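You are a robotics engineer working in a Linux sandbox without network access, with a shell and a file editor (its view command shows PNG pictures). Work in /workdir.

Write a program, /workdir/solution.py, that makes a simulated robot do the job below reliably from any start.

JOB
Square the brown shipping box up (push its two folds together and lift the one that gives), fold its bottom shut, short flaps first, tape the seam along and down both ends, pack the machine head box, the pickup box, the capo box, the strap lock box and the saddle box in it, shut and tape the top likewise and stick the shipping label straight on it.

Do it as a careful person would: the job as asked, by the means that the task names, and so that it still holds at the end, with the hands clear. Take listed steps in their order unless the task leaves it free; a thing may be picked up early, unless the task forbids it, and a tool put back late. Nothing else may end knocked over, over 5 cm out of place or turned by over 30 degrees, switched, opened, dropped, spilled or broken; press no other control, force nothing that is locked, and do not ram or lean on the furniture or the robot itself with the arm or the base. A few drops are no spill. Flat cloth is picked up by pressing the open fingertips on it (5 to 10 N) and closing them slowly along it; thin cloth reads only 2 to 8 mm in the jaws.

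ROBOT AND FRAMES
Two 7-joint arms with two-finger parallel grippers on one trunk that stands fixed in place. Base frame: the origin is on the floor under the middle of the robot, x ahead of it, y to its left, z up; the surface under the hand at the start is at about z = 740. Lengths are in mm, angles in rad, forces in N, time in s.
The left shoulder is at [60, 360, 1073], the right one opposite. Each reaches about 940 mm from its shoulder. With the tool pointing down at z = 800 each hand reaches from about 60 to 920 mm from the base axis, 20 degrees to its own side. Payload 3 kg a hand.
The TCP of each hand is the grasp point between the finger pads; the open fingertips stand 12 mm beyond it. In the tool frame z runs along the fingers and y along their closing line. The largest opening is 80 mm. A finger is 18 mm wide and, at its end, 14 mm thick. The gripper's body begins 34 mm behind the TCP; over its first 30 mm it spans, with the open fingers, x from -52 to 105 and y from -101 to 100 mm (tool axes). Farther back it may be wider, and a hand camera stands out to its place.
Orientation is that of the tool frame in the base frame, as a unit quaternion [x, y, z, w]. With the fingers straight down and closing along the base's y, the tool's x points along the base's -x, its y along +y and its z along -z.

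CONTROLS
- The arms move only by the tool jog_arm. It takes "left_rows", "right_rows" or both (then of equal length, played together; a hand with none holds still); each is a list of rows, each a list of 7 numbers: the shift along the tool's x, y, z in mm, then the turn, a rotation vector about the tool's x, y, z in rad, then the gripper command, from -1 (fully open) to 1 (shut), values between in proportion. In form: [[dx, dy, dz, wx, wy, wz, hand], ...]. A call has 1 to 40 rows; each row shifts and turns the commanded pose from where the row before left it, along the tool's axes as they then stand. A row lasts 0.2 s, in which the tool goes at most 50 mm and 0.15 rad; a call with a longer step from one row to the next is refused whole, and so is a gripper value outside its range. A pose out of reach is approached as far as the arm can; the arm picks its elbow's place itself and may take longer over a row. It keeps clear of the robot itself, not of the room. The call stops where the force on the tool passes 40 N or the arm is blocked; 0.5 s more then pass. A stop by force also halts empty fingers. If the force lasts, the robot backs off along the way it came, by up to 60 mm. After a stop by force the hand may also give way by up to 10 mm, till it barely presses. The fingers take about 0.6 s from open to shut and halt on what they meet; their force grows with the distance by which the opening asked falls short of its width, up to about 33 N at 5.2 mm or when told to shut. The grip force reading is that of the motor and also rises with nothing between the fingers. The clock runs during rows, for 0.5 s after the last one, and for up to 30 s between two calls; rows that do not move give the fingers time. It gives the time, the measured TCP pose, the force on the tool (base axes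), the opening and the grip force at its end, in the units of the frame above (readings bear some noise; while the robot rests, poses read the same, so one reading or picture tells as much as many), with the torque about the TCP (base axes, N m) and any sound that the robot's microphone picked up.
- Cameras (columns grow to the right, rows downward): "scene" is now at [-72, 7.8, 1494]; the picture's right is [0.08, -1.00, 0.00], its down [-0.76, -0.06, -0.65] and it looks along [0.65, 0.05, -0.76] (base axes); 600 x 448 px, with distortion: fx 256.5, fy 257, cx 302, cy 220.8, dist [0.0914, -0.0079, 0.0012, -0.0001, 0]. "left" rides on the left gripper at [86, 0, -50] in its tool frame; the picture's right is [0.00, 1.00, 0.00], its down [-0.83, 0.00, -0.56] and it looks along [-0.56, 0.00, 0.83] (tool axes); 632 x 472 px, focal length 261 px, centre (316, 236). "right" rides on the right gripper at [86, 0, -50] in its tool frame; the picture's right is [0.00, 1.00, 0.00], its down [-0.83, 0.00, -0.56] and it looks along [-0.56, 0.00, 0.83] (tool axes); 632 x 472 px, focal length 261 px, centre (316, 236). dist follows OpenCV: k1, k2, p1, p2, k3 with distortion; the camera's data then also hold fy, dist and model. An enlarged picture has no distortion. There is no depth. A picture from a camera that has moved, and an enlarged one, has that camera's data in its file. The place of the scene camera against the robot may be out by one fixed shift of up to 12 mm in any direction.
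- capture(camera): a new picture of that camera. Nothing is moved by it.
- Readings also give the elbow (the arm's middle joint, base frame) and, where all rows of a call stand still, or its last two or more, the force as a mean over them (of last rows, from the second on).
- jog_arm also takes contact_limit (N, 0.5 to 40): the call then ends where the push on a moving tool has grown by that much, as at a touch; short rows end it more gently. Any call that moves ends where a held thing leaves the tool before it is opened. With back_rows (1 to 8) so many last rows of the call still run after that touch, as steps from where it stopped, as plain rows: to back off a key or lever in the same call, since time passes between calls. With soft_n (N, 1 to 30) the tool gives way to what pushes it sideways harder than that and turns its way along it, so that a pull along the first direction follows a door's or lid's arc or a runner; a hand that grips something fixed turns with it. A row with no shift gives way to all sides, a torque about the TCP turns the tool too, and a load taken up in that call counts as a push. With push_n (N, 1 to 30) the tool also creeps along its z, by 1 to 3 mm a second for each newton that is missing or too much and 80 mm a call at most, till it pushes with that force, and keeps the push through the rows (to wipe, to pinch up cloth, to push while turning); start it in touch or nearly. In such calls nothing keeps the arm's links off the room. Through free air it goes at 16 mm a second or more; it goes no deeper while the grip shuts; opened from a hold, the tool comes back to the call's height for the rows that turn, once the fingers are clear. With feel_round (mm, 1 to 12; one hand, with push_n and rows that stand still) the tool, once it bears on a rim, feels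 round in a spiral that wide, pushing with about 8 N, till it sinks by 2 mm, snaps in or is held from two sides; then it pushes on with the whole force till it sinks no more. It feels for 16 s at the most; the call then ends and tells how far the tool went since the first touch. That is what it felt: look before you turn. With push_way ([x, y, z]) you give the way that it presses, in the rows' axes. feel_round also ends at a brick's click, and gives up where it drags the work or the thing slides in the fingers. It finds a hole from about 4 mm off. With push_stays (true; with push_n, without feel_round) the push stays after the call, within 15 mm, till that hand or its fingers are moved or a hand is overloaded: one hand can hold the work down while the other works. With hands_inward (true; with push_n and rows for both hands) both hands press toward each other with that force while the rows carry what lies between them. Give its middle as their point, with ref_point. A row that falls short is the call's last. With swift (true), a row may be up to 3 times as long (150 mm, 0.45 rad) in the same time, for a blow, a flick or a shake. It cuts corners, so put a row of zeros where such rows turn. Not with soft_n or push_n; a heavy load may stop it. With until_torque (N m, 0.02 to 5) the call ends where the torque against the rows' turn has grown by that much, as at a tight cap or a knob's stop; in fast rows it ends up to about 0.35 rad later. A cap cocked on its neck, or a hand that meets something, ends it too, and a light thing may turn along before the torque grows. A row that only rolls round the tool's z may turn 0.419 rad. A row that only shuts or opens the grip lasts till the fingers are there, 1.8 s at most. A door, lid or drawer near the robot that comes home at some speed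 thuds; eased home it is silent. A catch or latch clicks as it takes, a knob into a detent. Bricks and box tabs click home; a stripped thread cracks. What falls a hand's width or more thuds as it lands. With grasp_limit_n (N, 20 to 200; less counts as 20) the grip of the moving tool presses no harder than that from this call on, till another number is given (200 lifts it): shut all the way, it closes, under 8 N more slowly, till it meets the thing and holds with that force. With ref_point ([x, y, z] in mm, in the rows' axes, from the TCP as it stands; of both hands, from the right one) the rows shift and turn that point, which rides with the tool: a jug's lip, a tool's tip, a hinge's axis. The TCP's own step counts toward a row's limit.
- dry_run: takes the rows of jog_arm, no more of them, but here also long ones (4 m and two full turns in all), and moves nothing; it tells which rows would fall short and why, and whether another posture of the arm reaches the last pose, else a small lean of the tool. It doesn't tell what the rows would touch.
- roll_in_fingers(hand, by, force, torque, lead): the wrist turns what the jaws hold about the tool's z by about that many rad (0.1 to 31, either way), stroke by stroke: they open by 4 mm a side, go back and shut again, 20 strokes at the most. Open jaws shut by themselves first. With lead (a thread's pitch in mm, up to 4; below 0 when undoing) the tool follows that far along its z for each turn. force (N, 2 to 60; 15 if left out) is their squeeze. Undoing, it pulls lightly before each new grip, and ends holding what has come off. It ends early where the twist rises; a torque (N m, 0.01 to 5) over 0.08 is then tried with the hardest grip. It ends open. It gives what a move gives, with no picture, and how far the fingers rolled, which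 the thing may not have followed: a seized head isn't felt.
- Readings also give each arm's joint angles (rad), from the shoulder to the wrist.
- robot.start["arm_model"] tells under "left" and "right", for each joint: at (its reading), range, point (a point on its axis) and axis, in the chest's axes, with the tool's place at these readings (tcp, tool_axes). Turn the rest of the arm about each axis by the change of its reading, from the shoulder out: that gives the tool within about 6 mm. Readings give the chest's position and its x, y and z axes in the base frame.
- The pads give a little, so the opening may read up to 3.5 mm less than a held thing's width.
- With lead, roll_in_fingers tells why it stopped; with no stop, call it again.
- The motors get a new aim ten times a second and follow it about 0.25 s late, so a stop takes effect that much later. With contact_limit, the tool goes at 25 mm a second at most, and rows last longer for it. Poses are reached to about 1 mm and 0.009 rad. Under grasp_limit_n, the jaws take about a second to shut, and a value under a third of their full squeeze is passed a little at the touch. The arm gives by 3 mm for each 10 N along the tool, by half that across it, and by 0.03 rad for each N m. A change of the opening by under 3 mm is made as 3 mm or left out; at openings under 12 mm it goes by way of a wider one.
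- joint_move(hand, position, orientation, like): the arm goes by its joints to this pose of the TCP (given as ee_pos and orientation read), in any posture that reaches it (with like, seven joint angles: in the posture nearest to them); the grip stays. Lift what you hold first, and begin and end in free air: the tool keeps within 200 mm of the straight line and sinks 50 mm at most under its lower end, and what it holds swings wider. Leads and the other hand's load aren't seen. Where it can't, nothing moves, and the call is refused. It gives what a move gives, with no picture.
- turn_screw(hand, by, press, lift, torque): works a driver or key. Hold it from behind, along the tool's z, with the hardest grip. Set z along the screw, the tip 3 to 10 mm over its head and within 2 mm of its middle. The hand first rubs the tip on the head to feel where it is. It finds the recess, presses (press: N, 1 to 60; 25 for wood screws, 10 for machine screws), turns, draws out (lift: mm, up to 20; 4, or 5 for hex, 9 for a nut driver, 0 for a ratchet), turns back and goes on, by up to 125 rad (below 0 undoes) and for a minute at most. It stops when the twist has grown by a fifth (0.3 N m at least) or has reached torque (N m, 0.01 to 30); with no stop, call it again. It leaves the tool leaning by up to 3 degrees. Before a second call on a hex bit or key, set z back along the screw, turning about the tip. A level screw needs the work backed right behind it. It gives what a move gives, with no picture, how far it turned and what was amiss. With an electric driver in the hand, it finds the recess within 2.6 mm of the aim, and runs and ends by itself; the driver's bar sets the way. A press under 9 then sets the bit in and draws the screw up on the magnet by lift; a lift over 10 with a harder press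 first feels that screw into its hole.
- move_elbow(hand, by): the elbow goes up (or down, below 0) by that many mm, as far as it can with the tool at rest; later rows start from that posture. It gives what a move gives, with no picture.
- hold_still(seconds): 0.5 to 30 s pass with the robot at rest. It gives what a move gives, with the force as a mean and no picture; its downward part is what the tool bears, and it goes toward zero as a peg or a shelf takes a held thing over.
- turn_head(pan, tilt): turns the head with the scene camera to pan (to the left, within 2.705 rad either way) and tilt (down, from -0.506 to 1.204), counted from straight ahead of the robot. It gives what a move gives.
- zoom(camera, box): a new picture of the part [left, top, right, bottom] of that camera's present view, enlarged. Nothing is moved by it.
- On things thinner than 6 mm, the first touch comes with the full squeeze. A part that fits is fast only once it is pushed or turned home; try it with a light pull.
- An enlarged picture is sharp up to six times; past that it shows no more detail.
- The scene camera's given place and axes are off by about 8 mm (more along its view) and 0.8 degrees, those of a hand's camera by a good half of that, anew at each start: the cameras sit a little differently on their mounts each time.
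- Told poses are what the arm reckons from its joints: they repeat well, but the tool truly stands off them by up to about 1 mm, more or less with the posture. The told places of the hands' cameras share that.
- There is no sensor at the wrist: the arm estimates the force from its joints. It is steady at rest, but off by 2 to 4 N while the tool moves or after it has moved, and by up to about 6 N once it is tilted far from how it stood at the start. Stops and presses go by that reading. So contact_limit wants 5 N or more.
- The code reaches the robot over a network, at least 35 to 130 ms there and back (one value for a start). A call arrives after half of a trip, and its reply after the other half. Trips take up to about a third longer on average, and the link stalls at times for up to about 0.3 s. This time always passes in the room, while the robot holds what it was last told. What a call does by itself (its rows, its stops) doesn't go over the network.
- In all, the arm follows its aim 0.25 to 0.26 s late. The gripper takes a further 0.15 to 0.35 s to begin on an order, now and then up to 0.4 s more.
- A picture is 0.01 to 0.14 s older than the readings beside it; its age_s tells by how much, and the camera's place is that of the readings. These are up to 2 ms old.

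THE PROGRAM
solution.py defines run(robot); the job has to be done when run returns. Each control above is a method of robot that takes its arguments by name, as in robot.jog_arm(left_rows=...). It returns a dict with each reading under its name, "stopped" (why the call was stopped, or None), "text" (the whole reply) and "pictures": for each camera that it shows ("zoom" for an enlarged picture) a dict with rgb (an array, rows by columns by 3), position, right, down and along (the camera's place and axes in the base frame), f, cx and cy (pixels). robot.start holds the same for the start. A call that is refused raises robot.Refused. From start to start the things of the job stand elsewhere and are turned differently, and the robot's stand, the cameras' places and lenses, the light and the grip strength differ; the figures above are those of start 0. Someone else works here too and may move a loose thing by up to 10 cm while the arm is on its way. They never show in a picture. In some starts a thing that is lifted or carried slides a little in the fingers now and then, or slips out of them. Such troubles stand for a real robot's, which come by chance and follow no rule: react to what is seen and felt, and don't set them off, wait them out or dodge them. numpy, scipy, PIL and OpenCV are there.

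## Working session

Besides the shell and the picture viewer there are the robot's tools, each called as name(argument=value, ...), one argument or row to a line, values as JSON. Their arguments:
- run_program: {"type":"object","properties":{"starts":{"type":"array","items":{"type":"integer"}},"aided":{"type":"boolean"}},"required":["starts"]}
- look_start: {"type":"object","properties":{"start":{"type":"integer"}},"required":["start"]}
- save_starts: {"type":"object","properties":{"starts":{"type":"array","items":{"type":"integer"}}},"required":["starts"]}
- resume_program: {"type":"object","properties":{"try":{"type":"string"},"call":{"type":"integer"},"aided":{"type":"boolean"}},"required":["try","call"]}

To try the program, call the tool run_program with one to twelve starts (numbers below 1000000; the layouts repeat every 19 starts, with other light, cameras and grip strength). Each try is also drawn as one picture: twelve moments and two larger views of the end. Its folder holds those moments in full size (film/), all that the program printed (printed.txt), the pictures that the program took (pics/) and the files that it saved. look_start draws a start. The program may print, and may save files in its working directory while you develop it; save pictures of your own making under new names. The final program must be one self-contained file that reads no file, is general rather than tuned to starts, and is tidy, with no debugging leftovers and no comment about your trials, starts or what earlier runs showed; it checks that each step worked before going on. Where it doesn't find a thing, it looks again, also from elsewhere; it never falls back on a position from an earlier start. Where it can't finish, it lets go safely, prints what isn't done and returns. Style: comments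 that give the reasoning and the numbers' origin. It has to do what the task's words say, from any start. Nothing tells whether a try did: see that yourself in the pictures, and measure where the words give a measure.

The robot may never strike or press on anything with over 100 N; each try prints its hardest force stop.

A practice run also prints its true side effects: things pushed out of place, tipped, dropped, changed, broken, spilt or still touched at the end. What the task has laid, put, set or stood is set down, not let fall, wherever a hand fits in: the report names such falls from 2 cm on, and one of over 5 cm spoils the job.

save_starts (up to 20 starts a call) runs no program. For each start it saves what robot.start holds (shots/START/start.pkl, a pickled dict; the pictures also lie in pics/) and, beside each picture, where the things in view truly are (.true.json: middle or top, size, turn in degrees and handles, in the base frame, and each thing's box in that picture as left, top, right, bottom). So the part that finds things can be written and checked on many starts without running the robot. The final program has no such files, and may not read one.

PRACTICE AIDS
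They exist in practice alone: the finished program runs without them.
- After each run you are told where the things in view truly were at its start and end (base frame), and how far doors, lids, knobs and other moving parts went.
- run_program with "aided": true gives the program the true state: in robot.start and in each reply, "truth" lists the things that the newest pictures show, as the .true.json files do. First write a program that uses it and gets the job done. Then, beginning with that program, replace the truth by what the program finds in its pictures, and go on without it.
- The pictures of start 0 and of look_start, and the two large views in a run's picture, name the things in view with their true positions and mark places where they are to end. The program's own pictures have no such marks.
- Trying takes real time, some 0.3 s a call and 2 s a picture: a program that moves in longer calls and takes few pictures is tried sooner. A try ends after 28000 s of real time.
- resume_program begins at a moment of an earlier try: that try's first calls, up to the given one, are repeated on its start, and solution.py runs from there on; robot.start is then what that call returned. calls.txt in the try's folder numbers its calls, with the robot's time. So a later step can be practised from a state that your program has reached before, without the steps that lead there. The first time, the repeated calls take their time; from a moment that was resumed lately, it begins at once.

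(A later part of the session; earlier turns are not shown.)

```bash
cd /workdir; cat src/e_sight.py
```

```text
# ---------------------------------------------------------------- seeing
# A thing is found roughly by its colours; then its model's outline is drawn onto the edges in the pictures.

# Each colour as log(red / blue), log(green / the two) and log brightness, less those of the bench's mat.
# That takes out each camera's cast and exposure. Brightness counts little, because of shadows.
COLOURS = {"mat": [(0, 0, -0.2)], "brown": [(0.87, 0.03, -0.3)], "orange": [(1.48, 0.15, -0.1)],
           "yellow": [(1.48, 0.36, 0), (1.04, 0.22, -0.6)], "red": [(1.4, -0.44, -0.3), (1.1, -0.4, -1.0)],
           "green": [(0.16, 0.34, -0.7)], "blue": [(-0.48, 0, -0.7)], "purple": [(0.09, -0.36, -0.3), (0, -0.27, -1.0)],
           "white": [(0.38, 0, 0.45)], "grey": [(0.4, -0.02, -0.4)], "black": [(0.17, -0.03, -1.1), (0.24, -0.02, -0.5)]}
COLOUR_WEIGHTS = np.float32([16, 32, 4])

# How far a thing may be off in x, y, z (mm) and about them (degrees): on the bench, and between the pads.
ON_BENCH, IN_HAND = (15, 15, 0, 0, 0, 6), (6, 0, 6, 0, 6, 0)
CAMERA_ERRORS = {"scene": (11, 11, 14, 0.8, 0.8, 0.8), **{hand: (4, 4, 6, 0.5, 0.5, 0.5) for hand in HANDS}}
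# The share of a thing's outline that has to be found, and that at which the search for it ends.
SEEN, SURE = 0.5, 0.8
STRAY = 120.0   # how far someone else may have moved a thing, with a margin


def camera_pose(picture):
    axes = np.column_stack([picture["right"], picture["down"], picture["along"]])
    return np.array(picture["position"], float), Rotation.from_matrix(axes).as_matrix()


def nudged(pose, by):
    return compose(pose, (by[:3], Rotation.from_rotvec(by[3:6], degrees=True).as_matrix()))


def tints(rgb):
    red, green, blue = np.moveaxis(np.log(rgb + 8.0), -1, 0)
    return np.stack([red - blue, green - (red + blue) / 2, (red + green + blue) / 3], axis=-1)


class Unknown:
    """Values that a fit varies, with what is expected of them; a spread of 0 holds one fixed."""

    def __init__(self, values, spreads):
        self.expected, self.spreads = np.array(values, float), np.array(spreads, float)
        self.values = self.expected.copy()


class Model(Unknown):
    """A thing in a fit: how far it is off a pose, and the angles that its shape is made from."""

    def __init__(self, name, pose, shape, angles=(), free=ON_BENCH):
        super().__init__([0] * 6 + [*angles], [*free] + [15] * len(angles))
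        self.name, self.start, self.shape = name, pose, shape
        self.shown = self.matched = 0.0   # how much of its outline should show, and how much was found there

    def pose(self):
        return nudged(self.start, self.values)

    def solids(self):
        return self.shape(*self.values[6:])

    def share(self):
        return self.matched / (self.shown + 20)


class View:
    """A picture without distortion, with its colours told apart and the arms' balls at that moment."""

    def __init__(self, picture, error, mat, balls):
        self.told, self.error, self.balls = camera_pose(picture), error, balls
        self.f, self.centre = picture["f"], np.array([picture["cx"], picture["cy"]]) - 0.5
        self.rgb = cv2.GaussianBlur(picture["rgb"].astype(np.float32), (0, 0), 0.8)
        self.size = np.array(self.rgb.shape[1::-1])
        found = (tints(self.rgb) - mat).astype(np.float32)
        like = [sum(np.exp(-np.sqrt((found - tint) ** 2 @ COLOUR_WEIGHTS ** 2)) for tint in np.float32(shades))
                for shades in COLOURS.values()]
        self.maps = dict(zip(COLOURS, like / np.sum(like, axis=0)))

    def pose(self):
        return nudged(self.told, self.error.values)

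    def pixels(self, points):
        points = local(self.pose(), points)
        return self.centre + self.f * points[..., :2] / np.maximum(points[..., 2:], 1e-3)

    def map(self, colour):
        """How surely each pixel has one of the colours named."""
        if colour not in self.maps:
            self.maps[colour] = sum(self.maps[word] for word in colour.split())
        return self.maps[colour]

    @staticmethod
    def read(image, pixels):
        return cv2.remap(image, pixels.astype(np.float32), None, cv2.INTER_LINEAR)

    def shows(self, points):
        """Whether points are in the picture and not behind an arm."""
        eye, axes = self.pose()
        depth = np.linalg.norm(points - eye, axis=1, keepdims=True)
        pixels, centres, radii = self.pixels(points), self.balls[:, :3] - eye, self.balls[:, 3]
        along = (points - eye) / depth @ centres.T
        nearest = np.clip(along, 0, depth - 10)
        return (np.all((pixels > 6) & (pixels < self.size - 7), axis=1) & ((points - eye) @ axes[:, 2] > 20)
                & np.all(nearest * (nearest - 2 * along) + (centres ** 2).sum(axis=1) > radii ** 2, axis=1))

    def outline(self, solids, others, spacing):
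        """Points at which the solids should show against another colour.

        For each: its part, its place in that, its pixel, the outward normal, the mm of a pixel, the edge's direction.
        """
        parts = [(k, *solid.edges(spacing)) for k, solid in enumerate(solids) if not solid.vague]
        part = np.concatenate([[k] * len(own) for k, own, _ in parts]).astype(int)
        own = np.vstack([own / solids[k].half for k, own, _ in parts])
        points = np.vstack([place(solids[k].pose, own) for k, own, _ in parts])
        along = np.vstack([along @ solids[k].pose[1].T for k, _, along in parts])
        eye, axes = self.pose()
        depth = np.linalg.norm(points - eye, axis=1)
        rays = (points - eye) / depth[:, None]
        across = np.cross(rays, along)
        sine = np.linalg.norm(across, axis=1)
        across /= sine[:, None] + 1e-9
        pixels, scale = self.pixels(points), (points - eye) @ axes[:, 2] / self.f
        # Just inside the edge the part itself has to be met first, and for a few pixels outside nothing like it.
        everything = solids + others
        words = [set((solid.colour or "").split()) for solid in everything]
        alike = np.array([[bool(a & b) for b in words] + [False] for a in words[:len(solids)]])
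        sides, usable = np.zeros(len(part)), self.shows(points) & (sine > 0.35)
        for side in (-1, 1):
            good = usable.copy()
            for offset in (-0.3, 0.3, 1 + 3 * scale):
                ways = rays + side * (offset / depth)[:, None] * across
                reach = np.array([solid.hits(eye, ways) for solid in everything] + [np.full(len(part), 9e3)])
                first = reach.argmin(axis=0)
                good &= (first == part if np.all(offset < 0)
                         else ~alike[part, first] & (reach.min(axis=0) > depth - 3 - 2 * offset))
            sides[good] = side
        run = self.pixels(points + along) - pixels
        normals = run[:, ::-1] * [1, -1] / (np.linalg.norm(run, axis=1, keepdims=True) + 1e-9)
        normals *= np.sign(((self.pixels(points + sides[:, None] * across) - pixels) * normals).sum(1))[:, None]
        return [values[sides != 0] for values in (part, own, pixels, normals, scale, along @ axes)]

    def steps_along(self, colour, pixels, normals, reach):
        """Where, within reach pixels along the normals, the colour ends: the offsets, and whether it clearly does."""
        offsets = np.arange(-math.ceil(reach.max()) - 5, math.ceil(reach.max()) + 6)
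        lines = pixels[:, None] + offsets[:, None] * normals[:, None]
        sums = np.cumsum(self.read(self.map(colour), lines), axis=1)
        drop = (2 * sums[:, 4:-4] - sums[:, :-8] - sums[:, 8:]) / 4
        offsets = offsets[4:-4] + 0.5
        drop *= np.all((lines > 0) & (lines < self.size - 1), axis=2)[:, 8:] * (np.abs(offsets) <= reach[:, None] + 1)
        best = (drop * (1 - 0.3 * np.abs(offsets) / (reach[:, None] + 1))).argmax(axis=1)
        found = offsets[best]
        # The edge itself lies where the colours of its two sides are mixed half and half.
        for _ in range(2):
            line = self.read(self.rgb, pixels[:, None] + (found[:, None] + steps(-3, 3, 0.5))[..., None] * normals[:, None])
            rise = np.diff(line, axis=1)
            rise = np.maximum((rise * (line[:, -1] - line[:, 0])[:, None]).sum(axis=2), 1e-3) ** 2
            found = found + rise @ steps(-2.75, 2.75, 0.5) / rise.sum(axis=1)
        return found, drop[np.arange(len(best)), best] > 0.4


def fit(views, models, things, reaches, cameras=()):
    """Draws the models onto the edges in the views, seeking them within less and less mm.

    The cameras' errors given are varied too.
    """
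    unknowns = [(u, i) for u in (*models, *cameras) for i in np.flatnonzero(u.spreads)]
    for reach in reaches:
        placed = {name: moved(solids, pose) for name, (pose, solids) in things.items()}
        placed.update({model.name: moved(model.solids(), model.pose()) for model in models})
        rows, first = [], 0
        for m, model in enumerate(models):
            solids = placed[model.name]
            others = [s for name, parts in placed.items() if name != model.name for s in parts if s.colour]
            spacing = np.clip(np.ptp(corners(ORIGIN, solids), axis=0).max() / 25, 6, 30)
            for v, view in enumerate(views):
                part, own, pixels, normals, scale, along = view.outline(solids, others, spacing)
                for colour in {solids[k].colour for k in part}:
                    k = np.array([solids[k].colour == colour for k in part])
                    off, clear = view.steps_along(colour, pixels[k], normals[k], np.clip(reach / scale[k], 3, 60))
                    # Each edge found puts its point on a plane through the camera.
                    planes = np.cross(np.insert(pixels[k] + off[:, None] * normals[k] - view.centre, 2, view.f, axis=1), along[k])
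                    planes /= np.linalg.norm(planes, axis=1, keepdims=True)
                    rows.append(np.column_stack([[[m, v, spacing]] * k.sum(), first + part[k], clear, scale[k], own[k], planes]))
            first += len(solids)
        rows = np.vstack(rows + [np.zeros((0, 12))])
        m, v, _, part, clear = rows[:, :5].T.astype(int)

        def misses():
            parts = [compose(model.pose(), (s.pose[0], s.pose[1] * s.half)) for model in models for s in model.solids()]
            (p, R), (eye, axes) = ([np.array(x)[k] for x in zip(*poses)]
                                   for poses, k in ((parts, part), ([view.pose() for view in views], v)))
            return np.einsum("na,nab,nb->n", p + np.einsum("nab,nb->na", R, rows[:, 6:9]) - eye, axes, rows[:, 9:])

        miss, slopes = misses(), []
        for u, i in unknowns:   # in units of the spreads
            u.values[i] += 0.01 * u.spreads[i]
            slopes.append((misses() - miss) / 0.01)
            u.values[i] -= 0.01 * u.spreads[i]
        slopes, change = np.array(slopes).T, np.zeros(len(unknowns))
        off = np.array([(u.values[i] - u.expected[i]) / u.spreads[i] for u, i in unknowns])
        # An edge is good to half a pixel and half a mm, and errs alike over some 40 mm.
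        error = np.hypot(0.5, 0.5 * rows[:, 5])
        for tolerance in (reach, reach / 2, *[reach / 4] * 5):
            weights = clear * rows[:, 2] / 40 / error ** 2 / (1 + (miss + slopes @ change) ** 2 / (tolerance ** 2 + error ** 2)) ** 2
            change = -np.linalg.solve(slopes.T * weights @ slopes + np.eye(len(off)), slopes.T @ (weights * miss) + off)
        for (u, i), by in zip(unknowns, change):
            u.values[i] += by * u.spreads[i]
    good = rows[:, 2] * clear * (np.abs(miss + slopes @ change) < 3 * error)
    for k, model in enumerate(models):
        model.shown, model.matched = rows[m == k, 2].sum(), good[m == k].sum()


def likely_poses(views, solids, points, yaws, others=()):
    """The upright poses at those points in which the solids best fill their colours, three that lie apart.

    What the other solids cover in the pictures does not count, and a second colour only close to the first.
    """
    scores = np.zeros((len(yaws), len(points)))
    for view in views:
        free = np.ones(view.rgb.shape[:2], np.float32)
        for solid in others:
            hull = np.clip(view.pixels(solid.corners), -3000, 3000).astype(np.int32)
            cv2.fillConvexPoly(free, cv2.convexHull(hull), 0)
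        near = np.ones([1 + 2 * int(15 * view.f / np.linalg.norm(points.mean(axis=0) - view.told[0]))] * 2)
        for solid in solids:
            first = view.map(solid.colour.split()[0])
            image = np.minimum(view.map(solid.colour), cv2.dilate(cv2.blur(first, (3, 3)), near))
            image = cv2.GaussianBlur(free * (0.3 * first + 0.7 * image), (0, 0), 1.5)
            # Points over its broadest face, the upper one if it lies flat.
            own = grid(np.zeros(3), *((0.95, 0.22) if solid.half.max() > 200 else (0.85, 0.43 if len(solids) < 6 else 0.85)))
            own = own / np.maximum(np.linalg.norm(own, axis=1, keepdims=True) * solid.round / 0.85, 1) + Z
            own = place(solid.pose, np.roll(own, (2 if solid.round else np.argmin(solid.half)) + 1, axis=1) * solid.half)
            for other in solids:   # not those that lie under a part of another colour
                own = own[(other.gaps(own + 0.7 * Z) > 0.7) | (other.colour == solid.colour)]
            for k, yaw in enumerate(yaws):
                scores[k] += view.read(image, view.pixels(points[:, None] + own @ rot(Z, yaw).T)).mean(axis=1)
    poses = []
    for _ in range(3):
        k, i = np.unravel_index(scores.argmax(), scores.shape)
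        poses.append(spot(points[i], yaws[k]))
        scores[np.ix_(np.abs(wrap(yaws - yaws[k])) < 25, np.linalg.norm(points - points[i], axis=1) < 30)] = -1
    return poses


def viewing(hand, mount, point, yaw, distance, tilt):
    """The hand's camera looking at a point from a distance, tilted from straight down towards a heading."""
    camera = rot(Z, yaw) @ rot(Y, 34 - tilt) @ frame(-Z, -X) @ mount[1]   # it looks 34 degrees off the fingers
    return [{hand: [compose((point - distance * camera[:, 2], camera), inverse(mount))]}]


class Sight:
    """Finds the things and keeps the room's record of them true. The head is never turned."""

    def __init__(self, rig):
        self.rig, self.things = rig, rig.room.things
        self.lenses = rig.robot.start["pictures"]
        self.mounts = {hand: compose(inverse(rig.pose(hand)), camera_pose(self.lenses[hand])) for hand in HANDS}
        self.errors = {camera: Unknown([0] * 6, spreads) for camera, spreads in CAMERA_ERRORS.items()}
        self.mats = {}

    def picture(self, camera, points):
        """A camera's picture, enlarged to hold the points; None if they are not in its view."""
        lens = self.lenses[camera]
        pose = camera_pose(lens) if camera == "scene" else compose(self.rig.pose(camera), self.mounts[camera])
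        points = local(nudged(pose, self.errors[camera].values), points)
        rays = points[points[:, 2] > 10, :2] / points[points[:, 2] > 10, 2:]
        if camera == "scene":
            rays = rays * (1 + lens["dist"][0] * (rays ** 2).sum(axis=1, keepdims=True))
        size = np.array(lens["rgb"].shape[1::-1], float)
        pixels = rays * lens["f"] + [lens["cx"], lens["cy"]]
        if np.all((pixels > 0) & (pixels < size), axis=1).sum() < 0.2 * len(points):
            return None
        low, high = np.clip(pixels, 0, size).min(axis=0), np.clip(pixels, 0, size).max(axis=0)
        half = size / 2 * np.clip(((high - low) / size).max() * 1.15 + 0.04, 1 / 6, 1)
        middle = np.clip((low + high) / 2, half, size - half)
        box = [int(v) for v in (*(middle - half), *(middle + half))]
        return self.rig.robot.zoom(camera=camera, box=box)["pictures"]["zoom"]

    def views(self, points, cameras=None):
        """The views of those cameras that have the points before them."""
        found = []
        for camera in cameras or self.mats:
            picture = self.picture(camera, points)
            if picture is None:
                continue
            if camera not in self.mats:   # a camera's first picture is a wide one, with the mat as its bluest part
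                tint = tints(cv2.blur(picture["rgb"].astype(np.float32), (5, 5))).reshape(-1, 3)
                bluest = np.median(tint[tint[:, 0] <= np.percentile(tint[:, 0], 15)], axis=0)
                self.mats[camera] = np.median(tint[np.abs(tint - bluest)[:, :2].max(axis=1) < 0.07], axis=0)
            balls = []
            for hand, q in self.rig.joints().items():
                centres, radii, link = self.rig.planner.arms[hand].balls(q[None], loaded=False)
                balls.append(np.column_stack([centres[0], radii])[(link == 8) | (hand != camera)])
            found.append(View(picture, self.errors[camera], self.mats[camera], np.vstack(balls)))
        return found

    def round_about(self, name, cameras=None):
        """Views of a thing's noted place and of all that it may have been moved to."""
        return self.views(np.vstack([corners(*self.things[name]) + 90 * way for way in (X, -X, Y, -Y)]), cameras)

    def over_bench(self, cameras=None):
        return self.views(self.on_mat(), cameras)

    def on_mat(self):
        points = grid(np.zeros(3), MAT_HALF[1], 10)
        return place(self.things[BENCH][0], points[np.abs(points[:, 0]) < MAT_HALF[0]])

    def sweep(self, views, name, points):
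        """A thing's likely poses with its middle over one of the points."""
        (_, R), solids = self.things[name]
        hull = corners(ORIGIN, solids)
        centred = spot(-np.array([*hull.mean(axis=0)[:2], hull[:, 2].min()]))
        others = [solid for other, (pose, parts) in self.things.items() if other != name
                  for solid in moved(parts, pose) if solid.colour not in (None, "mat")]
        yaws = heading(R[:, 0]) + steps(-THINGS[name][1], THINGS[name][1], 7.5)
        own = [solid for solid in moved(solids, centred) if solid.colour]
        return [compose(pose, centred) for pose in likely_poses(views, own, points, yaws, others)]

    def look(self, name, shape=None, guesses=((),), cameras=None):
        """Looks at a thing, and round about if it is not at its noted place. Notes and gives its fit, or gives None.

        With a shape, the angles that this is made from are measured too, starting from each of the guesses.
        """
        pose, solids = self.things[name]
        views, hull, models = self.round_about(name, cameras), corners(pose, solids), []
        reach = np.clip(np.ptp(hull, axis=0).max() / 12, 16, 32)

        def attempt(pose, angles):
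            if not any(model.share() > SURE for model in models):
                models.append(Model(name, pose, shape or (lambda: solids), angles))
                fit(views, models[-1:], self.things, (reach, reach / 2, 5, 3))

        for angles in guesses:
            attempt(pose, angles)
        best = max(models, key=Model.share)
        if best.share() < SURE:
            for other in self.sweep(views, name, grid(np.array([*hull.mean(axis=0)[:2], hull[:, 2].min()]), STRAY, 8)):
                attempt(other, guesses[0])
            # A thing only counts as moved on a clear sight of it: an arm may just hide its noted place.
            best = max([best] + [model for model in models if model.share() > best.share() + 0.1
                                 and model.share() > 0.6 and model.matched > 150], key=Model.share)
        if best.share() > SEEN:
            best.views, self.things[name] = views, (best.pose(), best.solids())
            return best
        return None

    def scan(self, name, cameras, *form):
        """Looks at the places on the whole bench that are most like a thing; gives its fit or None."""
        noted, found = self.things[name], []
        for pose in self.sweep(self.over_bench(cameras), name, self.on_mat()):
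            if not any(model.share() > SURE or apart(pose, model.pose())[0] < 60 for model in found):
                self.things[name] = (pose, noted[1])
                found += filter(None, [self.look(name, *form, cameras=cameras)])
        best = max(found, key=Model.share, default=None)
        self.things[name] = (best.pose(), best.solids()) if best else noted
        return best

    def face(self, hand, point, yaw):
        """Brings a hand's camera high over a point, looking a little towards a heading."""
        self.rig.ready({(turn, tilt): viewing(hand, self.mounts[hand], point, yaw + turn, 350, tilt)
                        for tilt in (25, 35, 15) for turn in (0, 20, -20, 40, -40)}, {})

    def seek(self, name, *form):
        """Searches for a thing with the head, the arms out of its way, and then with each hand from above."""
        for hand in HANDS:
            self.rig.park(hand)
        found = self.scan(name, ["scene"], *form)
        for hand, y in zip(HANDS, (250, -150)):
            if not found:
                self.face(hand, np.array([620, y, TABLE + 60]), 0)
                found = self.scan(name, [hand], *form)
        if not found:
            raise Failed(f"the {name} is not to be seen")
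        return found

    def find(self, name, *form):
        """Looks at a thing, from elsewhere if need be; gives the angles of its shape."""
        return (self.look(name, *form) or self.seek(name, *form)).values[6:]

    def look_round(self):
        """Brings the record of the loose things up to date, as far as the head sees them."""
        for name in self.things:
            if name not in (BENCH, CARTON):
                self.look(name, cameras=["scene"])

    def held(self, name, hand, solids, grip):
        """The hand's pose in the frame of the thing it holds, which may have slid or turned between the pads."""
        tool, own = self.rig.pose(hand), moved(solids, inverse(grip))
        model = Model(name, tool, lambda: own, free=IN_HAND)
        fit(self.views(corners(tool, own)), [model], self.things, (16, 8, 5, 3))
        return compose(grip, compose(inverse(model.pose()), tool)) if model.share() > SEEN else grip

    def survey(self):
        """Finds the bench and all things on it, and works out how each camera truly sits.

        The cameras' told places would be 25 mm off at the bench. Seen by each hand from two sides,
        the flat carton ties all of them to the arms, to about 1 mm.
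        """
        rig = self.rig
        for hand in HANDS:
            rig.park(hand)
        self.things.clear()
        self.things[BENCH] = (spot((700, 40, TABLE)), MAT)
        views = self.over_bench(["scene"])
        pose = likely_poses(views, MAT[:1], grid(self.things[BENCH][0][0], 240), steps(-24, 24, 3))[0]
        models = [Model(BENCH, pose, lambda: MAT, free=(50, 50, 0, 0, 0, 6))]
        fit(views, models, self.things, (120, 60, 30, 12, 6), [self.errors["scene"]])
        if models[0].share() < SEEN:
            raise Failed("the bench is not to be seen")
        self.things[BENCH] = (models[0].pose(), MAT)
        rig.room.bound(models[0].pose(), MAT_HALF)
        for name, (solids, _) in THINGS.items():
            self.things[name] = (spot(-TABLE * Z, -90), solids)   # out of the way until it is found
            models.append(self.seek(name))
            views += models[-1].views
        folds = place(self.things[CARTON][0], [[30, 0, 0], [370, 0, 0]])
        for hand, point, side in zip(HANDS, folds, (-1, 1)):
            for yaw in (90 * side, -90 * side):
                self.face(hand, point, yaw)
                views += self.over_bench([hand])
        rig.park("right")
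        fit(views, models[1:2], self.things, (35, 20, 10), self.errors.values())
        for model in models:
            fit(views[:1], [model], self.things, (25, 12))
        fit(views, models, self.things, (8, 4, 3), self.errors.values())
        self.things.update({model.name: (model.pose(), model.solids()) for model in models})
        rig.room.bound(models[0].pose(), MAT_HALF)
        self.models = models
```

```bash
cd /workdir; cat src/b_arm.py | sed -n 1,362p
```

```text
# ---------------------------------------------------------------- the arms' model and posture planning

# The hand in tool axes. The fingertips are 12 beyond the TCP and 18 wide; the body is a bar of
# 38 x 200; a block sits on its -x side, and the camera on a stalk on its +x side.
TIP, FINGER_HALF_WIDTH, FINGER_THICK = 12.0, 9.0, 14.0
HAND_BALLS = ([(0, y, z, 25) for y in (-80, -48, -16, 16, 48, 80) for z in (-57, -86)]
              + [(-36, 0, -56, 22), (-36, 0, -76, 22), (93, 0, -64, 21), (58, 0, -79, 12)])
JOINT_MARGIN = 0.12   # rad; nearer to a limit the controller leaves the least-motion rule
ARM_GAP = 15.0        # what the arms are to keep from the room and from each other


class Arm:
    """Kinematics of one arm for many postures at once, and its shape as a set of balls."""

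    def __init__(self, model, chest):
        self.at = np.array(model["at"])
        self.low, self.high = np.array(model["range"]).T
        self.points = np.array(model["point"]) + chest
        self.axes = np.array([unit(a) for a in model["axis"]])
        self.tool = (np.array(model["tcp"]) + chest,
                     Rotation.from_matrix(np.array(model["tool_axes"]).T).as_matrix())
        self.cross = np.array([np.cross(np.eye(3), a) for a in self.axes])
        shoulder, upper, elbow, wrist = self.points[[0, 2, 3, 4]]
        fore = self.axes[4] * np.sign(self.axes[4] @ (wrist - elbow))
        links = [(0, shoulder - 150 * Z, 75), (0, shoulder - 270 * Z, 90),
                 (1, shoulder + 0.45 * (upper - shoulder), 65), (2, shoulder + 0.8 * (upper - shoulder), 65),
                 (3, wrist - 300 * fore, 65), (4, wrist - 215 * fore, 62), (5, wrist, 51),
                 (5, place(self.tool, [0, 0, -232]), 52), (5, place(self.tool, [0, 0, -185]), 50),
                 (6, place(self.tool, [0, 0, -135]), 47)]
        for side in (-1, 1):   # the joints' drums, and the forearm's bridge, taken on both sides
            links += [(1, shoulder + 70 * side * self.axes[1], 66), (2, elbow + 55 * side * self.axes[3], 60),
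                      (4, wrist - 125 * fore + 60 * side * self.axes[5], 48),
                      (4, wrist + 70 * side * self.axes[5], 51), (6, place(self.tool, [0, 68 * side, -130]), 26)]
        self.links = sorted(links, key=lambda ball: ball[0])
        self.opening = 80.0
        self.load = []   # balls (x, y, z, radius in tool axes) round what the hand holds

    def frames(self, Q):
        """Each link's motion from the model's posture, as turns (n, 7, 3, 3) and shifts (n, 7, 3)."""
        angle = (Q - self.at)[..., None, None]
        own = np.eye(3) + np.sin(angle) * self.cross + (1 - np.cos(angle)) * (self.cross @ self.cross)
        own_shift = self.points - np.einsum("njab,jb->nja", own, self.points)
        turns, shifts = own.copy(), own_shift.copy()
        for j in range(1, 7):
            turns[:, j] = turns[:, j - 1] @ own[:, j]
            shifts[:, j] = shifts[:, j - 1] + np.einsum("nab,nb->na", turns[:, j - 1], own_shift[:, j])
        return turns, shifts

    def pose(self, q):
        turns, shifts = self.frames(np.asarray(q)[None])
        return compose((shifts[0, 6], turns[0, 6]), self.tool)

    def step_to(self, Q, pose, damping=1e-5):
        """One least-motion step of the postures Q towards a pose; also how far off they were."""
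        turns, shifts = self.frames(Q)
        p, R = turns[:, 6] @ self.tool[0] + shifts[:, 6], turns[:, 6] @ self.tool[1]
        axes = np.einsum("njab,jb->nja", turns, self.axes)
        points = np.einsum("njab,jb->nja", turns, self.points) + shifts
        Jt = np.concatenate([np.cross(axes, p[:, None] - points) / 1000, axes], axis=2)
        error = np.hstack([(pose[0] - p) / 1000, Rotation.from_matrix(pose[1] @ R.transpose(0, 2, 1)).as_rotvec()])
        dq = (Jt @ np.linalg.solve(Jt.transpose(0, 2, 1) @ Jt + damping * np.eye(6), error[..., None]))[..., 0]
        dq *= np.minimum(1, 0.5 / (np.abs(dq).max(axis=1, keepdims=True) + 1e-9))
        return Q + dq, np.linalg.norm(error, axis=1)

    def postures(self, pose, near, rng):
        """A spread of postures that reach a pose: random ones drawn to it, then their neighbours."""
        Q = np.vstack([near, near + rng.normal(0, 0.5, (30, 7)), rng.uniform(self.low, self.high, (220, 7))])
        for rounds in (35, 12):
            for _ in range(rounds):
                Q, off = self.step_to(np.clip(Q, self.low + JOINT_MARGIN, self.high - JOINT_MARGIN), pose, 1e-3)
            Q = Q[off < 2e-3]
            Q = Q[~np.tril(np.abs(Q[:, None] - Q).max(axis=2) < 0.1, -1).any(axis=1)]
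            if rounds == 12 or not len(Q):
                return Q
            Q = np.vstack([Q] + [Q + rng.normal(0, 0.35, Q.shape) for _ in range(4)])

    def follow(self, Q, poses):
        """The postures (n, t, 7) in which the controller would take the tool through the poses.

        Also gives each one's reserve: under 0 it meets a joint's limit or a singular posture.
        """
        track, reserve = [], np.full(len(Q), 9.0)
        for pose in poses:
            before = Q
            for _ in range(3):
                Q, off = self.step_to(Q, pose)
            margin = np.minimum(Q - self.low, self.high - Q).min(axis=1)
            reserve = np.minimum.reduce([reserve, margin / JOINT_MARGIN - 1, (2e-3 - off) * 2e3,
                                         (0.42 - np.abs(Q - before).max(axis=1)) * 8, (Q[:, 3] - 0.6) * 4])
            track.append(Q)
        return np.stack(track, axis=1), reserve

    def balls(self, Q, loaded=True):
        """Centres (n, k, 3), radii and link numbers of the balls; 7 is the hand, 8 its fingers and load."""
        fingers = [(0, side * (self.opening / 2 + out), z, radius)
                   for side in (-1, 1) for out, z, radius in ((7, 2, 11), (12, -20, 14))]
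        rows = (self.links + [(7, place(self.tool, b[:3]), b[3]) for b in HAND_BALLS]
                + [(8, place(self.tool, b[:3]), b[3]) for b in fingers + self.load * loaded])
        link = np.array([row[0] for row in rows])
        turns, shifts = self.frames(Q)
        own = np.minimum(link, 6)
        centres = np.einsum("nkab,kb->nka", turns[:, own], np.array([row[1] for row in rows])) + shifts[:, own]
        return centres, np.array([row[2] for row in rows], float), link


def ball_gap(a, ra, b, rb):
    """The least gap between two sets of balls, for each of n moments."""
    square = ((a * a).sum(-1)[:, :, None] + (b * b).sum(-1)[:, None] - 2 * a @ b.transpose(0, 2, 1))
    return (np.sqrt(np.maximum(square, 0)) - ra[:, None] - rb).min(axis=(1, 2))


CORNERS = np.array([(i, j, k) for i in (-1, 1) for j in (-1, 1) for k in (-1, 1)], float)


class Solid:
    """A part of a thing: a block, or with round=True a cylinder about its z. Sizes are halves.

    A vague part helps to find the thing by its colour, but its outline is not measured.
    """

    def __init__(self, centre, half, colour=None, turn=np.eye(3), round=False, vague=False):
        self.pose, self.half = (np.asarray(centre, float), turn), np.asarray(half, float)
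        self.colour, self.round, self.vague = colour, round, vague or not colour
        self.corners = place(self.pose, CORNERS * self.half)

    def gaps(self, points):
        out = np.abs(local(self.pose, points))
        if self.round:
            out = np.stack([np.hypot(out[..., 0], out[..., 1]), out[..., 2]], axis=-1) - self.half[1:]
        else:
            out = out - self.half
        return np.linalg.norm(np.maximum(out, 0), axis=-1) + np.minimum(out.max(-1), 0)

    def hits(self, eye, rays):
        """How far along rays from the eye it is met; infinite where it is missed."""
        eye, rays = local(self.pose, eye), rays @ self.pose[1] + 1e-12
        faces = np.stack([-self.half - eye, self.half - eye])[:, None] / rays
        near, far = faces.min(axis=0).max(axis=1), faces.max(axis=0).min(axis=1)
        if self.round:
            square = (rays[:, :2] ** 2).sum(axis=1)
            middle = -rays[:, :2] @ eye[:2] / square
            chord = np.sqrt(np.maximum(middle ** 2 + (self.half[0] ** 2 - eye[:2] @ eye[:2]) / square, 0))
            near, far = np.maximum(near, middle - chord), np.minimum(far, middle + chord)
        return np.where((near < far) & (near > 0), near, np.inf)

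    def edges(self, spacing):
        """Points along its edges in its own frame, and the edges' directions there."""
        if self.round:
            angles = steps(0, 360, math.degrees(spacing / self.half[0]))[1:]
            rows = [(np.array([cos(a), sin(a), end]) * self.half, (-sin(a), cos(a), 0))
                    for a in angles for end in (-1, 1)]
        else:
            counts = np.round(2 * self.half / spacing).astype(int)
            rows = [(np.insert(corner, axis, (2 * i + 1) / n - 1) * self.half, np.eye(3)[axis])
                    for axis, n in enumerate(counts) for i in range(n) for corner in CORNERS[:4, 1:]]
        return np.array(rows).reshape(-1, 2, 3).transpose(1, 0, 2)


def corners(pose, solids):
    return place(pose, np.vstack([solid.corners for solid in solids]))


class Room:
    """What the arms must keep clear of: the bench's top, the wall at the left, and the things."""

    def __init__(self):
        self.wall = (np.array([0.0, 520.0, 0.0]), -Y)   # a point and the normal; cautious until it is seen
        self.front = (np.array([450.0, 0.0, 0.0]), X)   # the bench's near edge, likewise
        self.things = {}                               # name: (pose, solids)

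    def bound(self, mat, half):
        self.wall = (place(mat, (half[1] + 8) * Y), -mat[1][:, 1])
        self.front = (place(mat, -(half[0] + 15) * X), mat[1][:, 0])

    def gaps(self, centres, radii, skip=()):
        """How far balls are from all that; beyond 100 it does not matter."""
        gap = (centres - self.wall[0]) @ self.wall[1]
        if "bench" not in skip:
            gap = np.minimum(gap, centres[..., 2] - TABLE)
        for name, (pose, solids) in self.things.items():
            if name not in skip:
                points, hull = local(pose, centres), corners(ORIGIN, solids)
                near = np.all((points > hull.min(axis=0) - 100) & (points < hull.max(axis=0) + 100), axis=-1)
                if near.any():
                    gap[near] = np.minimum.reduce([gap[near]] + [solid.gaps(points[near]) for solid in solids])
        return gap - radii

    def inside(self, point):
        """How far a point is from the bench's near edge."""
        return (point - self.front[0]) @ self.front[1]

    def space(self, pose, half, skip=()):
        """How far a footprint of that half length and width would be from the things."""
        points = place(pose, [(x, y, 20) for x in steps(-half[0], half[0], 25) for y in steps(-half[1], half[1], 25)])
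        return self.gaps(points, 0, [BENCH, *skip]).min()

    @contextmanager
    def supposing(self, changes):
        """For trying plans out: the room with things {name: (pose, solids)} put elsewhere, or with None away."""
        actual = dict(self.things)
        self.things.update(changes)
        for name in [name for name, thing in changes.items() if thing is None]:
            del self.things[name]
        try:
            yield
        finally:
            self.things.clear()
            self.things.update(actual)


class Planner:
    """Picks postures for tool paths, and finds free ways from one posture to another."""

    def __init__(self, start, room):
        chest = np.array(start["chest position"])
        self.arms = {hand: Arm(start["arm_model"][hand], chest) for hand in HANDS}
        self.room = room
        self.rng = np.random.default_rng(0)

    def clearance(self, hand, Q, touch=None):
        """How far the postures Q keep from the room and from the arm's own base and upper arm.

        With touch (names of things) the hand is at work on them, along a path that the step
        itself lays out: the hand is not held off those things, nor the fingers off the bench.
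        """
        centres, radii, link = self.arms[hand].balls(Q)

        def from_room(links, skip=()):
            mine = np.isin(link, links)
            return self.room.gaps(centres[:, mine], radii[mine], skip).min(axis=1)

        def from_own(links, others):
            mine, theirs = np.isin(link, links), np.isin(link, others)
            return ball_gap(centres[:, mine], radii[mine], centres[:, theirs], radii[theirs])

        gaps = [from_own([5, 6, 7, 8], [0, 1]), from_own([7, 8], [2, 3])]
        if touch is None:
            return np.minimum.reduce(gaps + [from_room(range(2, 9))])
        # At work the places of hand and wrist are known exactly, and the hand's balls are generous by a few mm.
        near = np.minimum.reduce([from_room([4, 5, 6]) - 5, from_room([7], touch), from_room([8], [*touch, "bench"])])
        return np.minimum.reduce(gaps + [from_room([2, 3]), from_room([4, 5, 6], touch), ARM_GAP + 2 * near])

    def shape(self, hand, Q, at_work=False):
        """An arm's balls as (centres, radii); at work the hands may come nearer to each other, as to the room."""
        centres, radii, link = self.arms[hand].balls(Q)
        return centres, radii - at_work * ARM_GAP / 2 * (link >= 7)

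    def mutual(self, left, right):
        return ball_gap(*self.shape("left", left), *self.shape("right", right))

    def guard(self, hand, now, poses):
        """Refuses a move that would take the arm's links into the wall or the bench.

        At a joint's limit the controller swings the elbow in a way that cannot be foreseen.
        """
        arm = self.arms[hand]
        track = np.vstack([now, arm.follow(now[None], poses)[0][0]])
        margins = np.minimum(track - arm.low, arm.high - track).min(axis=1)
        if margins.min() < min(0.02, margins[0] - 0.01):
            raise Failed(f"the {hand} arm would meet a joint's limit")
        centres, radii, link = arm.balls(track)
        links = (link >= 2) & (link < 7)
        gaps = self.room.gaps(centres[:, links], radii[links], self.room.things).min(axis=1)
        if gaps.min() < min(0, gaps[0] - 2):
            raise Failed(f"the {hand} arm would touch the wall or the bench")

    def tracks(self, hand, poses, now, touch, stay=False):
        """The usable ways to play the poses as (worth, reserve, track), best first; with stay, from now alone."""
        arm = self.arms[hand]
        Q = now[None] if stay else arm.postures(poses[0], now, self.rng)
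        tracks, reserve = arm.follow(Q, poses) if len(Q) else (Q, np.zeros(0))
        tracks, reserve = tracks[reserve > -0.5], reserve[reserve > -0.5]
        if not len(tracks):
            return []
        room = self.clearance(hand, tracks.reshape(-1, 7), touch).reshape(len(tracks), -1).min(axis=1)
        reserve = np.minimum(np.minimum(reserve, room / ARM_GAP - 1), 1.5)
        worth = reserve - 0.08 * np.abs(tracks[:, 0] - now).sum(axis=1)
        return [(worth[i], reserve[i], tracks[i]) for i in np.argsort(-worth) if reserve[i] > -0.5][:40]

    def choose(self, phases, now, touch, stay=()):
        """The postures in which to begin a plan: (reserve, {hand: posture}), or (-9, None)."""
        dense, legs = densify({hand: [p[0]] + p for hand, p in chain(phases).items()}, 30, 0.12)
        firsts = np.cumsum([1] + [len(next(iter(phase.values()))) for phase in phases])
        cuts = [firsts[k] for k, phase in enumerate(phases) if k and isinstance(phase, Afresh)]
        spans = [slice(a, b) for a, b in zip([0, *(np.searchsorted(legs, cuts, "right") - 1)],
                                             [*np.searchsorted(legs, cuts), len(legs)])]

        def options(hand, span):
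            found = [(9, 9, np.tile(now[hand], (span.stop - span.start, 1)))]
            if hand in dense:
                found = self.tracks(hand, dense[hand][span], now[hand], touch, hand in stay and span.start == 0)
            return [(*option, self.shape(hand, option[2], True)) for option in found]

        rights = options("right", slice(0, len(legs)))
        lefts = [options("left", span) for span in spans if rights]
        best = (-99, -9, None)
        for worth_r, spare_r, right, (centres, radii) in rights:
            partners = []
            for span, choices in zip(spans, lefts):
                partners.append((-99, -9, None))
                for worth_l, spare_l, left, shape in choices:
                    if min(worth_l, worth_r) > max(best[0], partners[-1][0]):
                        spare = min(spare_l, spare_r, ball_gap(*shape, centres[span], radii).min() / ARM_GAP - 1)
                        worth = spare + min(worth_l - spare_l, worth_r - spare_r)
                        if spare > -0.5 and worth > partners[-1][0]:
                            partners[-1] = (worth, spare, left[0])
            worth, spare = (min(partner[k] for partner in partners) for k in (0, 1))
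            if worth > best[0]:
                best = (worth, spare, {"left": partners[0][2], "right": right[0]})
        return best[1:]

    def way(self, hand, now, goal, direct=True):
        """Joint waypoints from the present posture to the goal, clear of everything, or None."""
        arm, other = self.arms[hand], now["left" if hand == "right" else "right"]

        def gaps(Q):
            pair = (Q, other[None]) if hand == "left" else (other[None], Q)
            return np.minimum(self.clearance(hand, Q), self.mutual(*pair))

        ends = np.array([now[hand], goal])
        end_gaps = gaps(ends) - 3

        def free(a, b):
            # Near its ends the way may be as tight as they are; elsewhere it keeps a wide berth.
            Q = np.linspace(a, b, 2 + int(np.abs(b - a).sum() / 0.06))
            need = (end_gaps + 40 * np.abs(Q[:, None] - ends).max(axis=2)).min(axis=1)
            return bool(np.all(gaps(Q) >= np.minimum(need, 2 * ARM_GAP)))

        if direct and free(*ends):
            return [goal]
        trees = [([ends[0]], [-1]), ([ends[1]], [-1])]
        for k in range(2500):   # two trees of free postures grow until they see each other
            (nodes, parents), (far_nodes, far_parents) = trees[k % 2], trees[1 - k % 2]
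            aim = ends[0] + (ends[1] - ends[0]) * self.rng.random() + self.rng.normal(0, 0.4 + k / 1500, 7)
            aim = np.clip(aim, arm.low + JOINT_MARGIN, arm.high - JOINT_MARGIN)
            i = int(np.argmin(np.linalg.norm(np.array(nodes) - aim, axis=1)))
            new = nodes[i] + (aim - nodes[i]) * min(1, 0.8 / np.linalg.norm(aim - nodes[i]))
            if not free(nodes[i], new):
                continue
            nodes.append(new)
            parents.append(i)
            j = int(np.argmin(np.linalg.norm(np.array(far_nodes) - new, axis=1)))
            if free(new, far_nodes[j]):
                halves = [self.branch(nodes, parents, len(nodes) - 1), self.branch(far_nodes, far_parents, j)]
                chain = halves[k % 2][::-1] + halves[1 - k % 2]
                short, i = [], 0
                while i < len(chain) - 1:
                    i = next(j for j in range(len(chain) - 1 - (i == 0), i, -1)
                             if j == i + 1 or free(chain[i], chain[j]))
                    short.append(chain[i])
                return short
        return None

    @staticmethod
    def branch(nodes, parents, i):
        chain = []
        while i >= 0:
            chain.append(nodes[i])
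            i = parents[i]
        return chain
```

```bash
cd /workdir; cat dev/truth.py; cat /tmp/c.py; grep -n "^def \|^class " src/a_geom.py
```

```text
# ---- development: aided harness
import copy, sys, re
FROM = None      # (run folder, step) to resume from
UNTIL = 99; SKIP = ()
SAVE = True
TRUTH = {}
def tline():
    out = []
    for n, t in TRUTH.items():
        if n == 'brown shipping box': out.append('BOX %s y%s t%s' % (t['centre'], t['yaw'], t['tilt']))
        elif n.startswith('brown shipping box ') and 'now' in t and 'back wall' not in n and abs(t['now']) > 1.5: out.append(''.join(w[0] for w in n.split()[3:]) + ':%g' % t['now'])
    return ' '.join(sorted(out))
REPLAY = None    # (run, call): feed that run's replies up to the call
def run_dir(run): return glob.glob('/workdir/runs/%03d_start%s' % (run if isinstance(run, tuple) else (run, '*')))[0]
def packed(r):
    if isinstance(r, str): return r
    return dict(r, pictures={c: dict(p, rgb=cv2.imencode('.png', np.ascontiguousarray(p['rgb']))[1].tobytes()) for c, p in r.get('pictures', {}).items()})
def unpack(r):
    if isinstance(r, str): return r
    return dict(r, pictures={c: dict(p, rgb=cv2.imdecode(np.frombuffer(p['rgb'], np.uint8), 1)) for c, p in r.get('pictures', {}).items()})
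def read_log(run):
    out = {}
    with open(run_dir(run) + '/log.pkl', 'rb') as f:
        while True:
            try: n, name, r = pickle.load(f)
            except EOFError: return out
            out[n] = (name, r)
class Spy:
    def __init__(s, robot, n=0): s.robot = robot; s.start = robot.start; s.Refused = robot.Refused; s.n = n; s.last = robot.start; s.log = open('log.pkl', 'wb'); s.old = {n: x for n, x in read_log(REPLAY[0]).items() if n <= REPLAY[1]} if REPLAY else {}
    def __getattr__(s, name):
        f = getattr(s.robot, name)
        def call(**kw):
            if s.n + 1 in s.old:
                was, r = s.old[s.n + 1]; assert was == name, ('replay differs', s.n + 1, was, name); r = unpack(r)
            else:
                try: r = f(**kw)
                except s.Refused as e: r = str(e)
            s.n += 1; pickle.dump((s.n, name, packed(r)), s.log); s.log.flush()
            if isinstance(r, str): print('   REFUSED', name, r[:200]); raise s.Refused(r)
            for t in r.get('truth', []): TRUTH[t['name']] = t
            if 'left_joint angles' in r:
                s.last = r
                extra = [l for l in r['text'].split('\n') if l and not (l.split(':')[0] in r and l.startswith(('left', 'right', 'clock', 'chest', 'head', 'stops so far', 'hardest press')))]
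                if extra: print('   NOTE #%d' % s.n, name, [e[:200] for e in extra])
                if name == 'joint_move':
                    d = np.abs(np.array(r[kw['hand'] + '_joint angles']) - kw['like']).max()
                    if d > 0.1: print('   posture off by %.2f' % d)
            return r
        return call
def plain(x):
    if isinstance(x, Solid): return {'__solid': dict(x.__dict__)}
    if isinstance(x, Unknown): return {'__unknown': dict(x.__dict__)}
    if isinstance(x, dict): return {k: plain(v) for k, v in x.items()}
    if isinstance(x, (list, tuple)): return type(x)(plain(v) for v in x)
    return x
def rich(x):
    if isinstance(x, dict) and '__unknown' in x: u = Unknown((), ()); u.__dict__.update(x['__unknown']); return u
    if isinstance(x, dict) and '__solid' in x: d = x['__solid']; return Solid(d['pose'][0], d['half'], d['colour'], d['pose'][1], d['round'], d.get('vague', False))
    if isinstance(x, dict): return {k: rich(v) for k, v in x.items()}
    if isinstance(x, (list, tuple)): return type(x)(rich(v) for v in x)
    return x
def true_carton(pose, shear, lying):
    """(pose, shear) of the carton by the truth, in the frame nearest to the expected one"""
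    t = TRUTH.get('brown shipping box'); w = TRUTH.get('brown shipping box left wall', {}).get('now'); b = TRUTH.get('brown shipping box back wall', {}).get('now')
    if w is None and b is not None: w = 180 - b
    if t is None: return None
    if lying: return compose(spot([*t['centre'][:2], TABLE], t['yaw']), spot((-115, 0, 0))), w or shear
    h = heading(pose[1][:, 0]); yaw = h + wrap(t['yaw'] - h, 180); R = rot(Z, yaw)
    s = shear if w is None else min((w, 180 - w), key=lambda a: abs(a - shear) + (0 if a == w else 0.01))
    if w is not None and abs(w - 90) < 15: s = w if (t['centre'][2] > 830) else 180 - w
    c = np.array([*t['centre'][:2], TABLE]); d = R @ (HALF_SHORT * rot(Z, s) @ X + BOARD / 2 * Y)
    return (min((c + d, c - d), key=lambda p: np.linalg.norm(p - pose[0])), R), s
def pack_view(v): return dict(rgb=cv2.imencode('.png', v.raw)[1].tobytes(), pic=v.pic, balls=v.balls, camera=v.camera, error=v.error.values.copy(), mat=v.mat)
_View = View.__init__; SHOWN = []
def view_init(v, picture, error, mat, balls):
    _View(v, picture, error, mat, balls); v.raw = np.ascontiguousarray(picture['rgb']); v.pic = {k: x for k, x in picture.items() if k != 'rgb'}; v.mat = mat
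    v.camera = [c for c, e in JOB.sight.errors.items() if e is error][0]; SHOWN.append(v)
View.__init__ = view_init
def record(sight, kind, name, **more):
    g = sight.rig
    if SAVE: pickle.dump(plain(dict(kind=kind, name=name, views=[pack_view(v) for v in SHOWN], things=dict(sight.things), truth=dict(TRUTH), call=g.robot.n, **more)), open('look_%04d.pkl' % g.robot.n, 'wb'))
def versus(name, pose, solids, shear=None):
    if name == CARTON:
        got = true_carton(pose, shear or JOB.shear, corners(pose, solids)[:, 2].max() < TABLE + 185 and pose[0][2] < TABLE + 1 and abs(corners(ORIGIN, solids).mean(0)[0]) > 50); new = got and got[0]
    else: new = true_pose(name, TRUTH)
    if new is None: return 'no truth'
    c = corners(ORIGIN, solids).mean(0) * [1, 1, 0]
    return 'ERR %s %.1f' % (local(pose, place(new, c))[:2] - c[:2], wrap(heading(new[1][:, 0]) - heading(pose[1][:, 0]), 180 if name in GOODS else 360))
_look, _held, _survey = Sight.look, Sight.held, Sight.survey
def told_look(s, name, *a, **k):
    before = s.things[name]; TRUTH.clear(); SHOWN.clear(); t0 = time.time(); m = _look(s, name, *a, **k); quiet = sys._getframe(1).f_code.co_name == 'look_round'
    if quiet and (not m or apart(before[0], m.pose())[0] < 6): return m
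    record(s, 'look', name, before=before)
    if not m: print('   look #%d %s UNSEEN %s' % (s.rig.robot.n, name, [v.camera for v in SHOWN])); return m
    print('   look #%d %s %s share %.2f of %.0f moved %s %.1f' % (s.rig.robot.n, name, ''.join(v.camera[0] for v in SHOWN), m.share(), m.shown, local(before[0], m.pose()[0])[:2], wrap(heading(m.pose()[1][:, 0]) - heading(before[0][1][:, 0]))),
          m.values[6:] if len(m.values) > 6 else '', versus(name, m.pose(), m.solids(), m.values[6] if len(m.values) == 7 else None), tline() if name == CARTON else '', '%.0fs' % (time.time() - t0))
    return m
def told_held(s, name, hand, solids, grip):
    TRUTH.clear(); SHOWN.clear(); new = _held(s, name, hand, solids, grip); tool = s.rig.pose(hand); pose = compose(tool, inverse(new))
    record(s, 'held', name, tool=tool, grip=grip, solids=solids); t = TRUTH.get('red tape gun' if name == TAPE_GUN else name); d = compose(grip, inverse(new))
    print('   held #%d' % s.rig.robot.n, name, 'UNSEEN' if new is grip else ('shift %s turn %s' % (d[0], np.degrees(turn_between(np.eye(3), d[1])))), 'ERR %s' % (local(pose, t['centre']) - ([-141.5, 50.5, 0] if name == TAPE_GUN else solids[0].pose[0])) if t else '')
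    return new
def told_survey(s):
    _survey(s); TRUTH.update(layout_things(LAYOUT))
    say('survey', ' '.join('%s %s (%.2f)' % (m.name[:4], '%d %d %.1f' % (*m.pose()[0][:2], heading(m.pose()[1][:, 0])) if m.name in (BENCH, LEAFLET) else versus(m.name, m.pose(), m.solids())[4:], m.share()) for m in s.models)); del s.models
    print({c: e.values for c, e in s.errors.items()})
Sight.look, Sight.held, Sight.survey = told_look, told_held, told_survey
def which_layout(start):
    m = re.search(r'start(\d+)', os.getcwd())
    if m: return int(m.group(1)) % 19
    return min(range(19), key=lambda n: np.linalg.norm(np.array(pickle.load(open('/workdir/shots/%d/start.pkl' % n, 'rb'))['right_ee_pos']) - start['right_ee_pos']))
_move = Rig.move; TRACE = [True]; PEEK = [False]
def peek(g, tag=''):
    TRUTH.clear(); g.robot.capture(camera='scene'); print('      peek #%d' % g.robot.n, tag, tline())
def traced(g, paths, *a, **k):
    try: return _move(g, paths, *a, **k)
    finally:
        if TRACE[0]:
            fr = sys._getframe(1); tag = fr.f_code.co_name
            while fr.f_code.co_name in ('grip', 'take', 'press', 'go', 'feel', 'ready', '<genexpr>'): fr = fr.f_back
            r = g.reply; src = SOURCE[fr.f_lineno - 1].strip().replace('rig.', '')[:34]
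            print('  %4.0f #%d %-34s' % (r['clock'], g.robot.n, src), ' | '.join('%s F%s d%s w%.1f' % (h[0], g.force(h), g.pose(h)[0] - g.aim[h][0], g.opening(h)) for h in HANDS if h in paths or np.linalg.norm(g.force(h)) > 5))
            if PEEK[0] and tag not in ('press', 'grip'): peek(g)
Rig.move = traced
_select = Rig.select
def told(g, plans, *a, **k):
    r = _select(g, plans, *a, **k)
    if sys._getframe(1).f_code.co_name == 'ready': print('   plan', r[1], '%.1f' % r[0])
    return r
Rig.select = told
SOURCE = open('solution.py').read().split('\n') if os.path.exists('solution.py') else []
def state(job):
    g = job.rig
    return plain(dict(n=g.robot.n, things=dict(job.things), wall=g.room.wall, front=g.room.front, aim=g.aim, jaws=g.jaws, load={h: g.planner.arms[h].load for h in HANDS}, layout=LAYOUT,
                      job={k: v for k, v in job.__dict__.items() if k not in ('rig', 'sight', 'things', 'room')}, sight={k: v for k, v in job.sight.__dict__.items() if k not in ('rig', 'things', 'job')},
                      start={k: v for k, v in g.robot.start.items() if k != 'truth'}, reply={k: v for k, v in g.reply.items() if k not in ('pictures', 'truth')}))
def say(*a): sys.__stdout__.write(' '.join(map(str, a)) + '\n'); print(*a)
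def make(robot):
    global LAYOUT, JOB
    sys.stdout = open('trace.txt', 'w', buffering=1)
    spy = Spy(robot); first = 0
    if FROM:
        st = rich(pickle.load(open(run_dir(FROM[0]) + '/step_%02d.pkl' % FROM[1], 'rb'))); first = FROM[1]; LAYOUT = st['layout']
        spy.start = st['start']; spy.n = st['n']
    else: LAYOUT = which_layout(robot.start)
    JOB = job = Job(spy); g = job.rig
    if FROM:
        job.things.update(st['things']); g.room.wall, g.room.front, g.aim, g.jaws, g.reply = st['wall'], st['front'], st['aim'], st['jaws'], st['reply']
        for h in HANDS: g.planner.arms[h].load = st['load'][h]; g.planner.arms[h].opening = g.opening(h)
        job.__dict__.update(st['job']); job.sight.__dict__.update(st['sight'])
        print('resumed at clock', robot.start.get('clock'), 'saved', g.reply['clock'])
    return job, first
def before(job, i): pass
def run(robot):
    job, first = make(robot); t0 = time.time()
    for i, (what, step, *arguments) in enumerate(job.steps()):
        if i < first or i in SKIP: continue
        pickle.dump(state(job), open('step_%02d.pkl' % i, 'wb'))
        if i > UNTIL: break
        print('== step %d at call %d, clock %.0f, real %.0f: %s' % (i, job.rig.robot.n, job.rig.reply['clock'], time.time() - t0, what)); before(job, i)
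        try:
            if i > 1: job.sight.look_round()
            step(*arguments)
        except (Failed, robot.Refused) as e: say('FAILED step', i, e); break
    peek(job.rig, 'end')
sys.argv=['x']; __name__='m'
exec(open('/workdir/dev/fake.py').read())
def setup(n, rim, pose=None):
    robot = Fake(n); job = Job(robot); job.sight.survey()
    for k in GOODS: del job.things[k]
    job.things[CARTON] = (pose or spot((515, 45, TABLE), -46), standing_carton(rim)); return job
20:class Failed(Exception):
26:def unit(v):
31:def sin(deg):
35:def cos(deg):
39:def wrap(deg, period=360.0):
43:def heading(v):
47:def slope(deg):
52:def rot(axis, deg):
56:def frame(z, x):
63:def turn_between(R0, R1):
68:def compose(a, b):
72:def inverse(a):
76:def place(pose, points):
81:def local(pose, points):
85:def spot(point, yaw=0.0):
90:class Afresh(dict):
94:def within(base, phases):
100:def chain(phases):
111:def apart(a, b):
116:def shifted(pose, by):
120:def tool_at(point, R, feature):
125:def between(a, b, share):
130:def densify(paths, step, turn, last=None):
147:def steps(a, b, size):
152:def grid(middle, reach, size=20):
```

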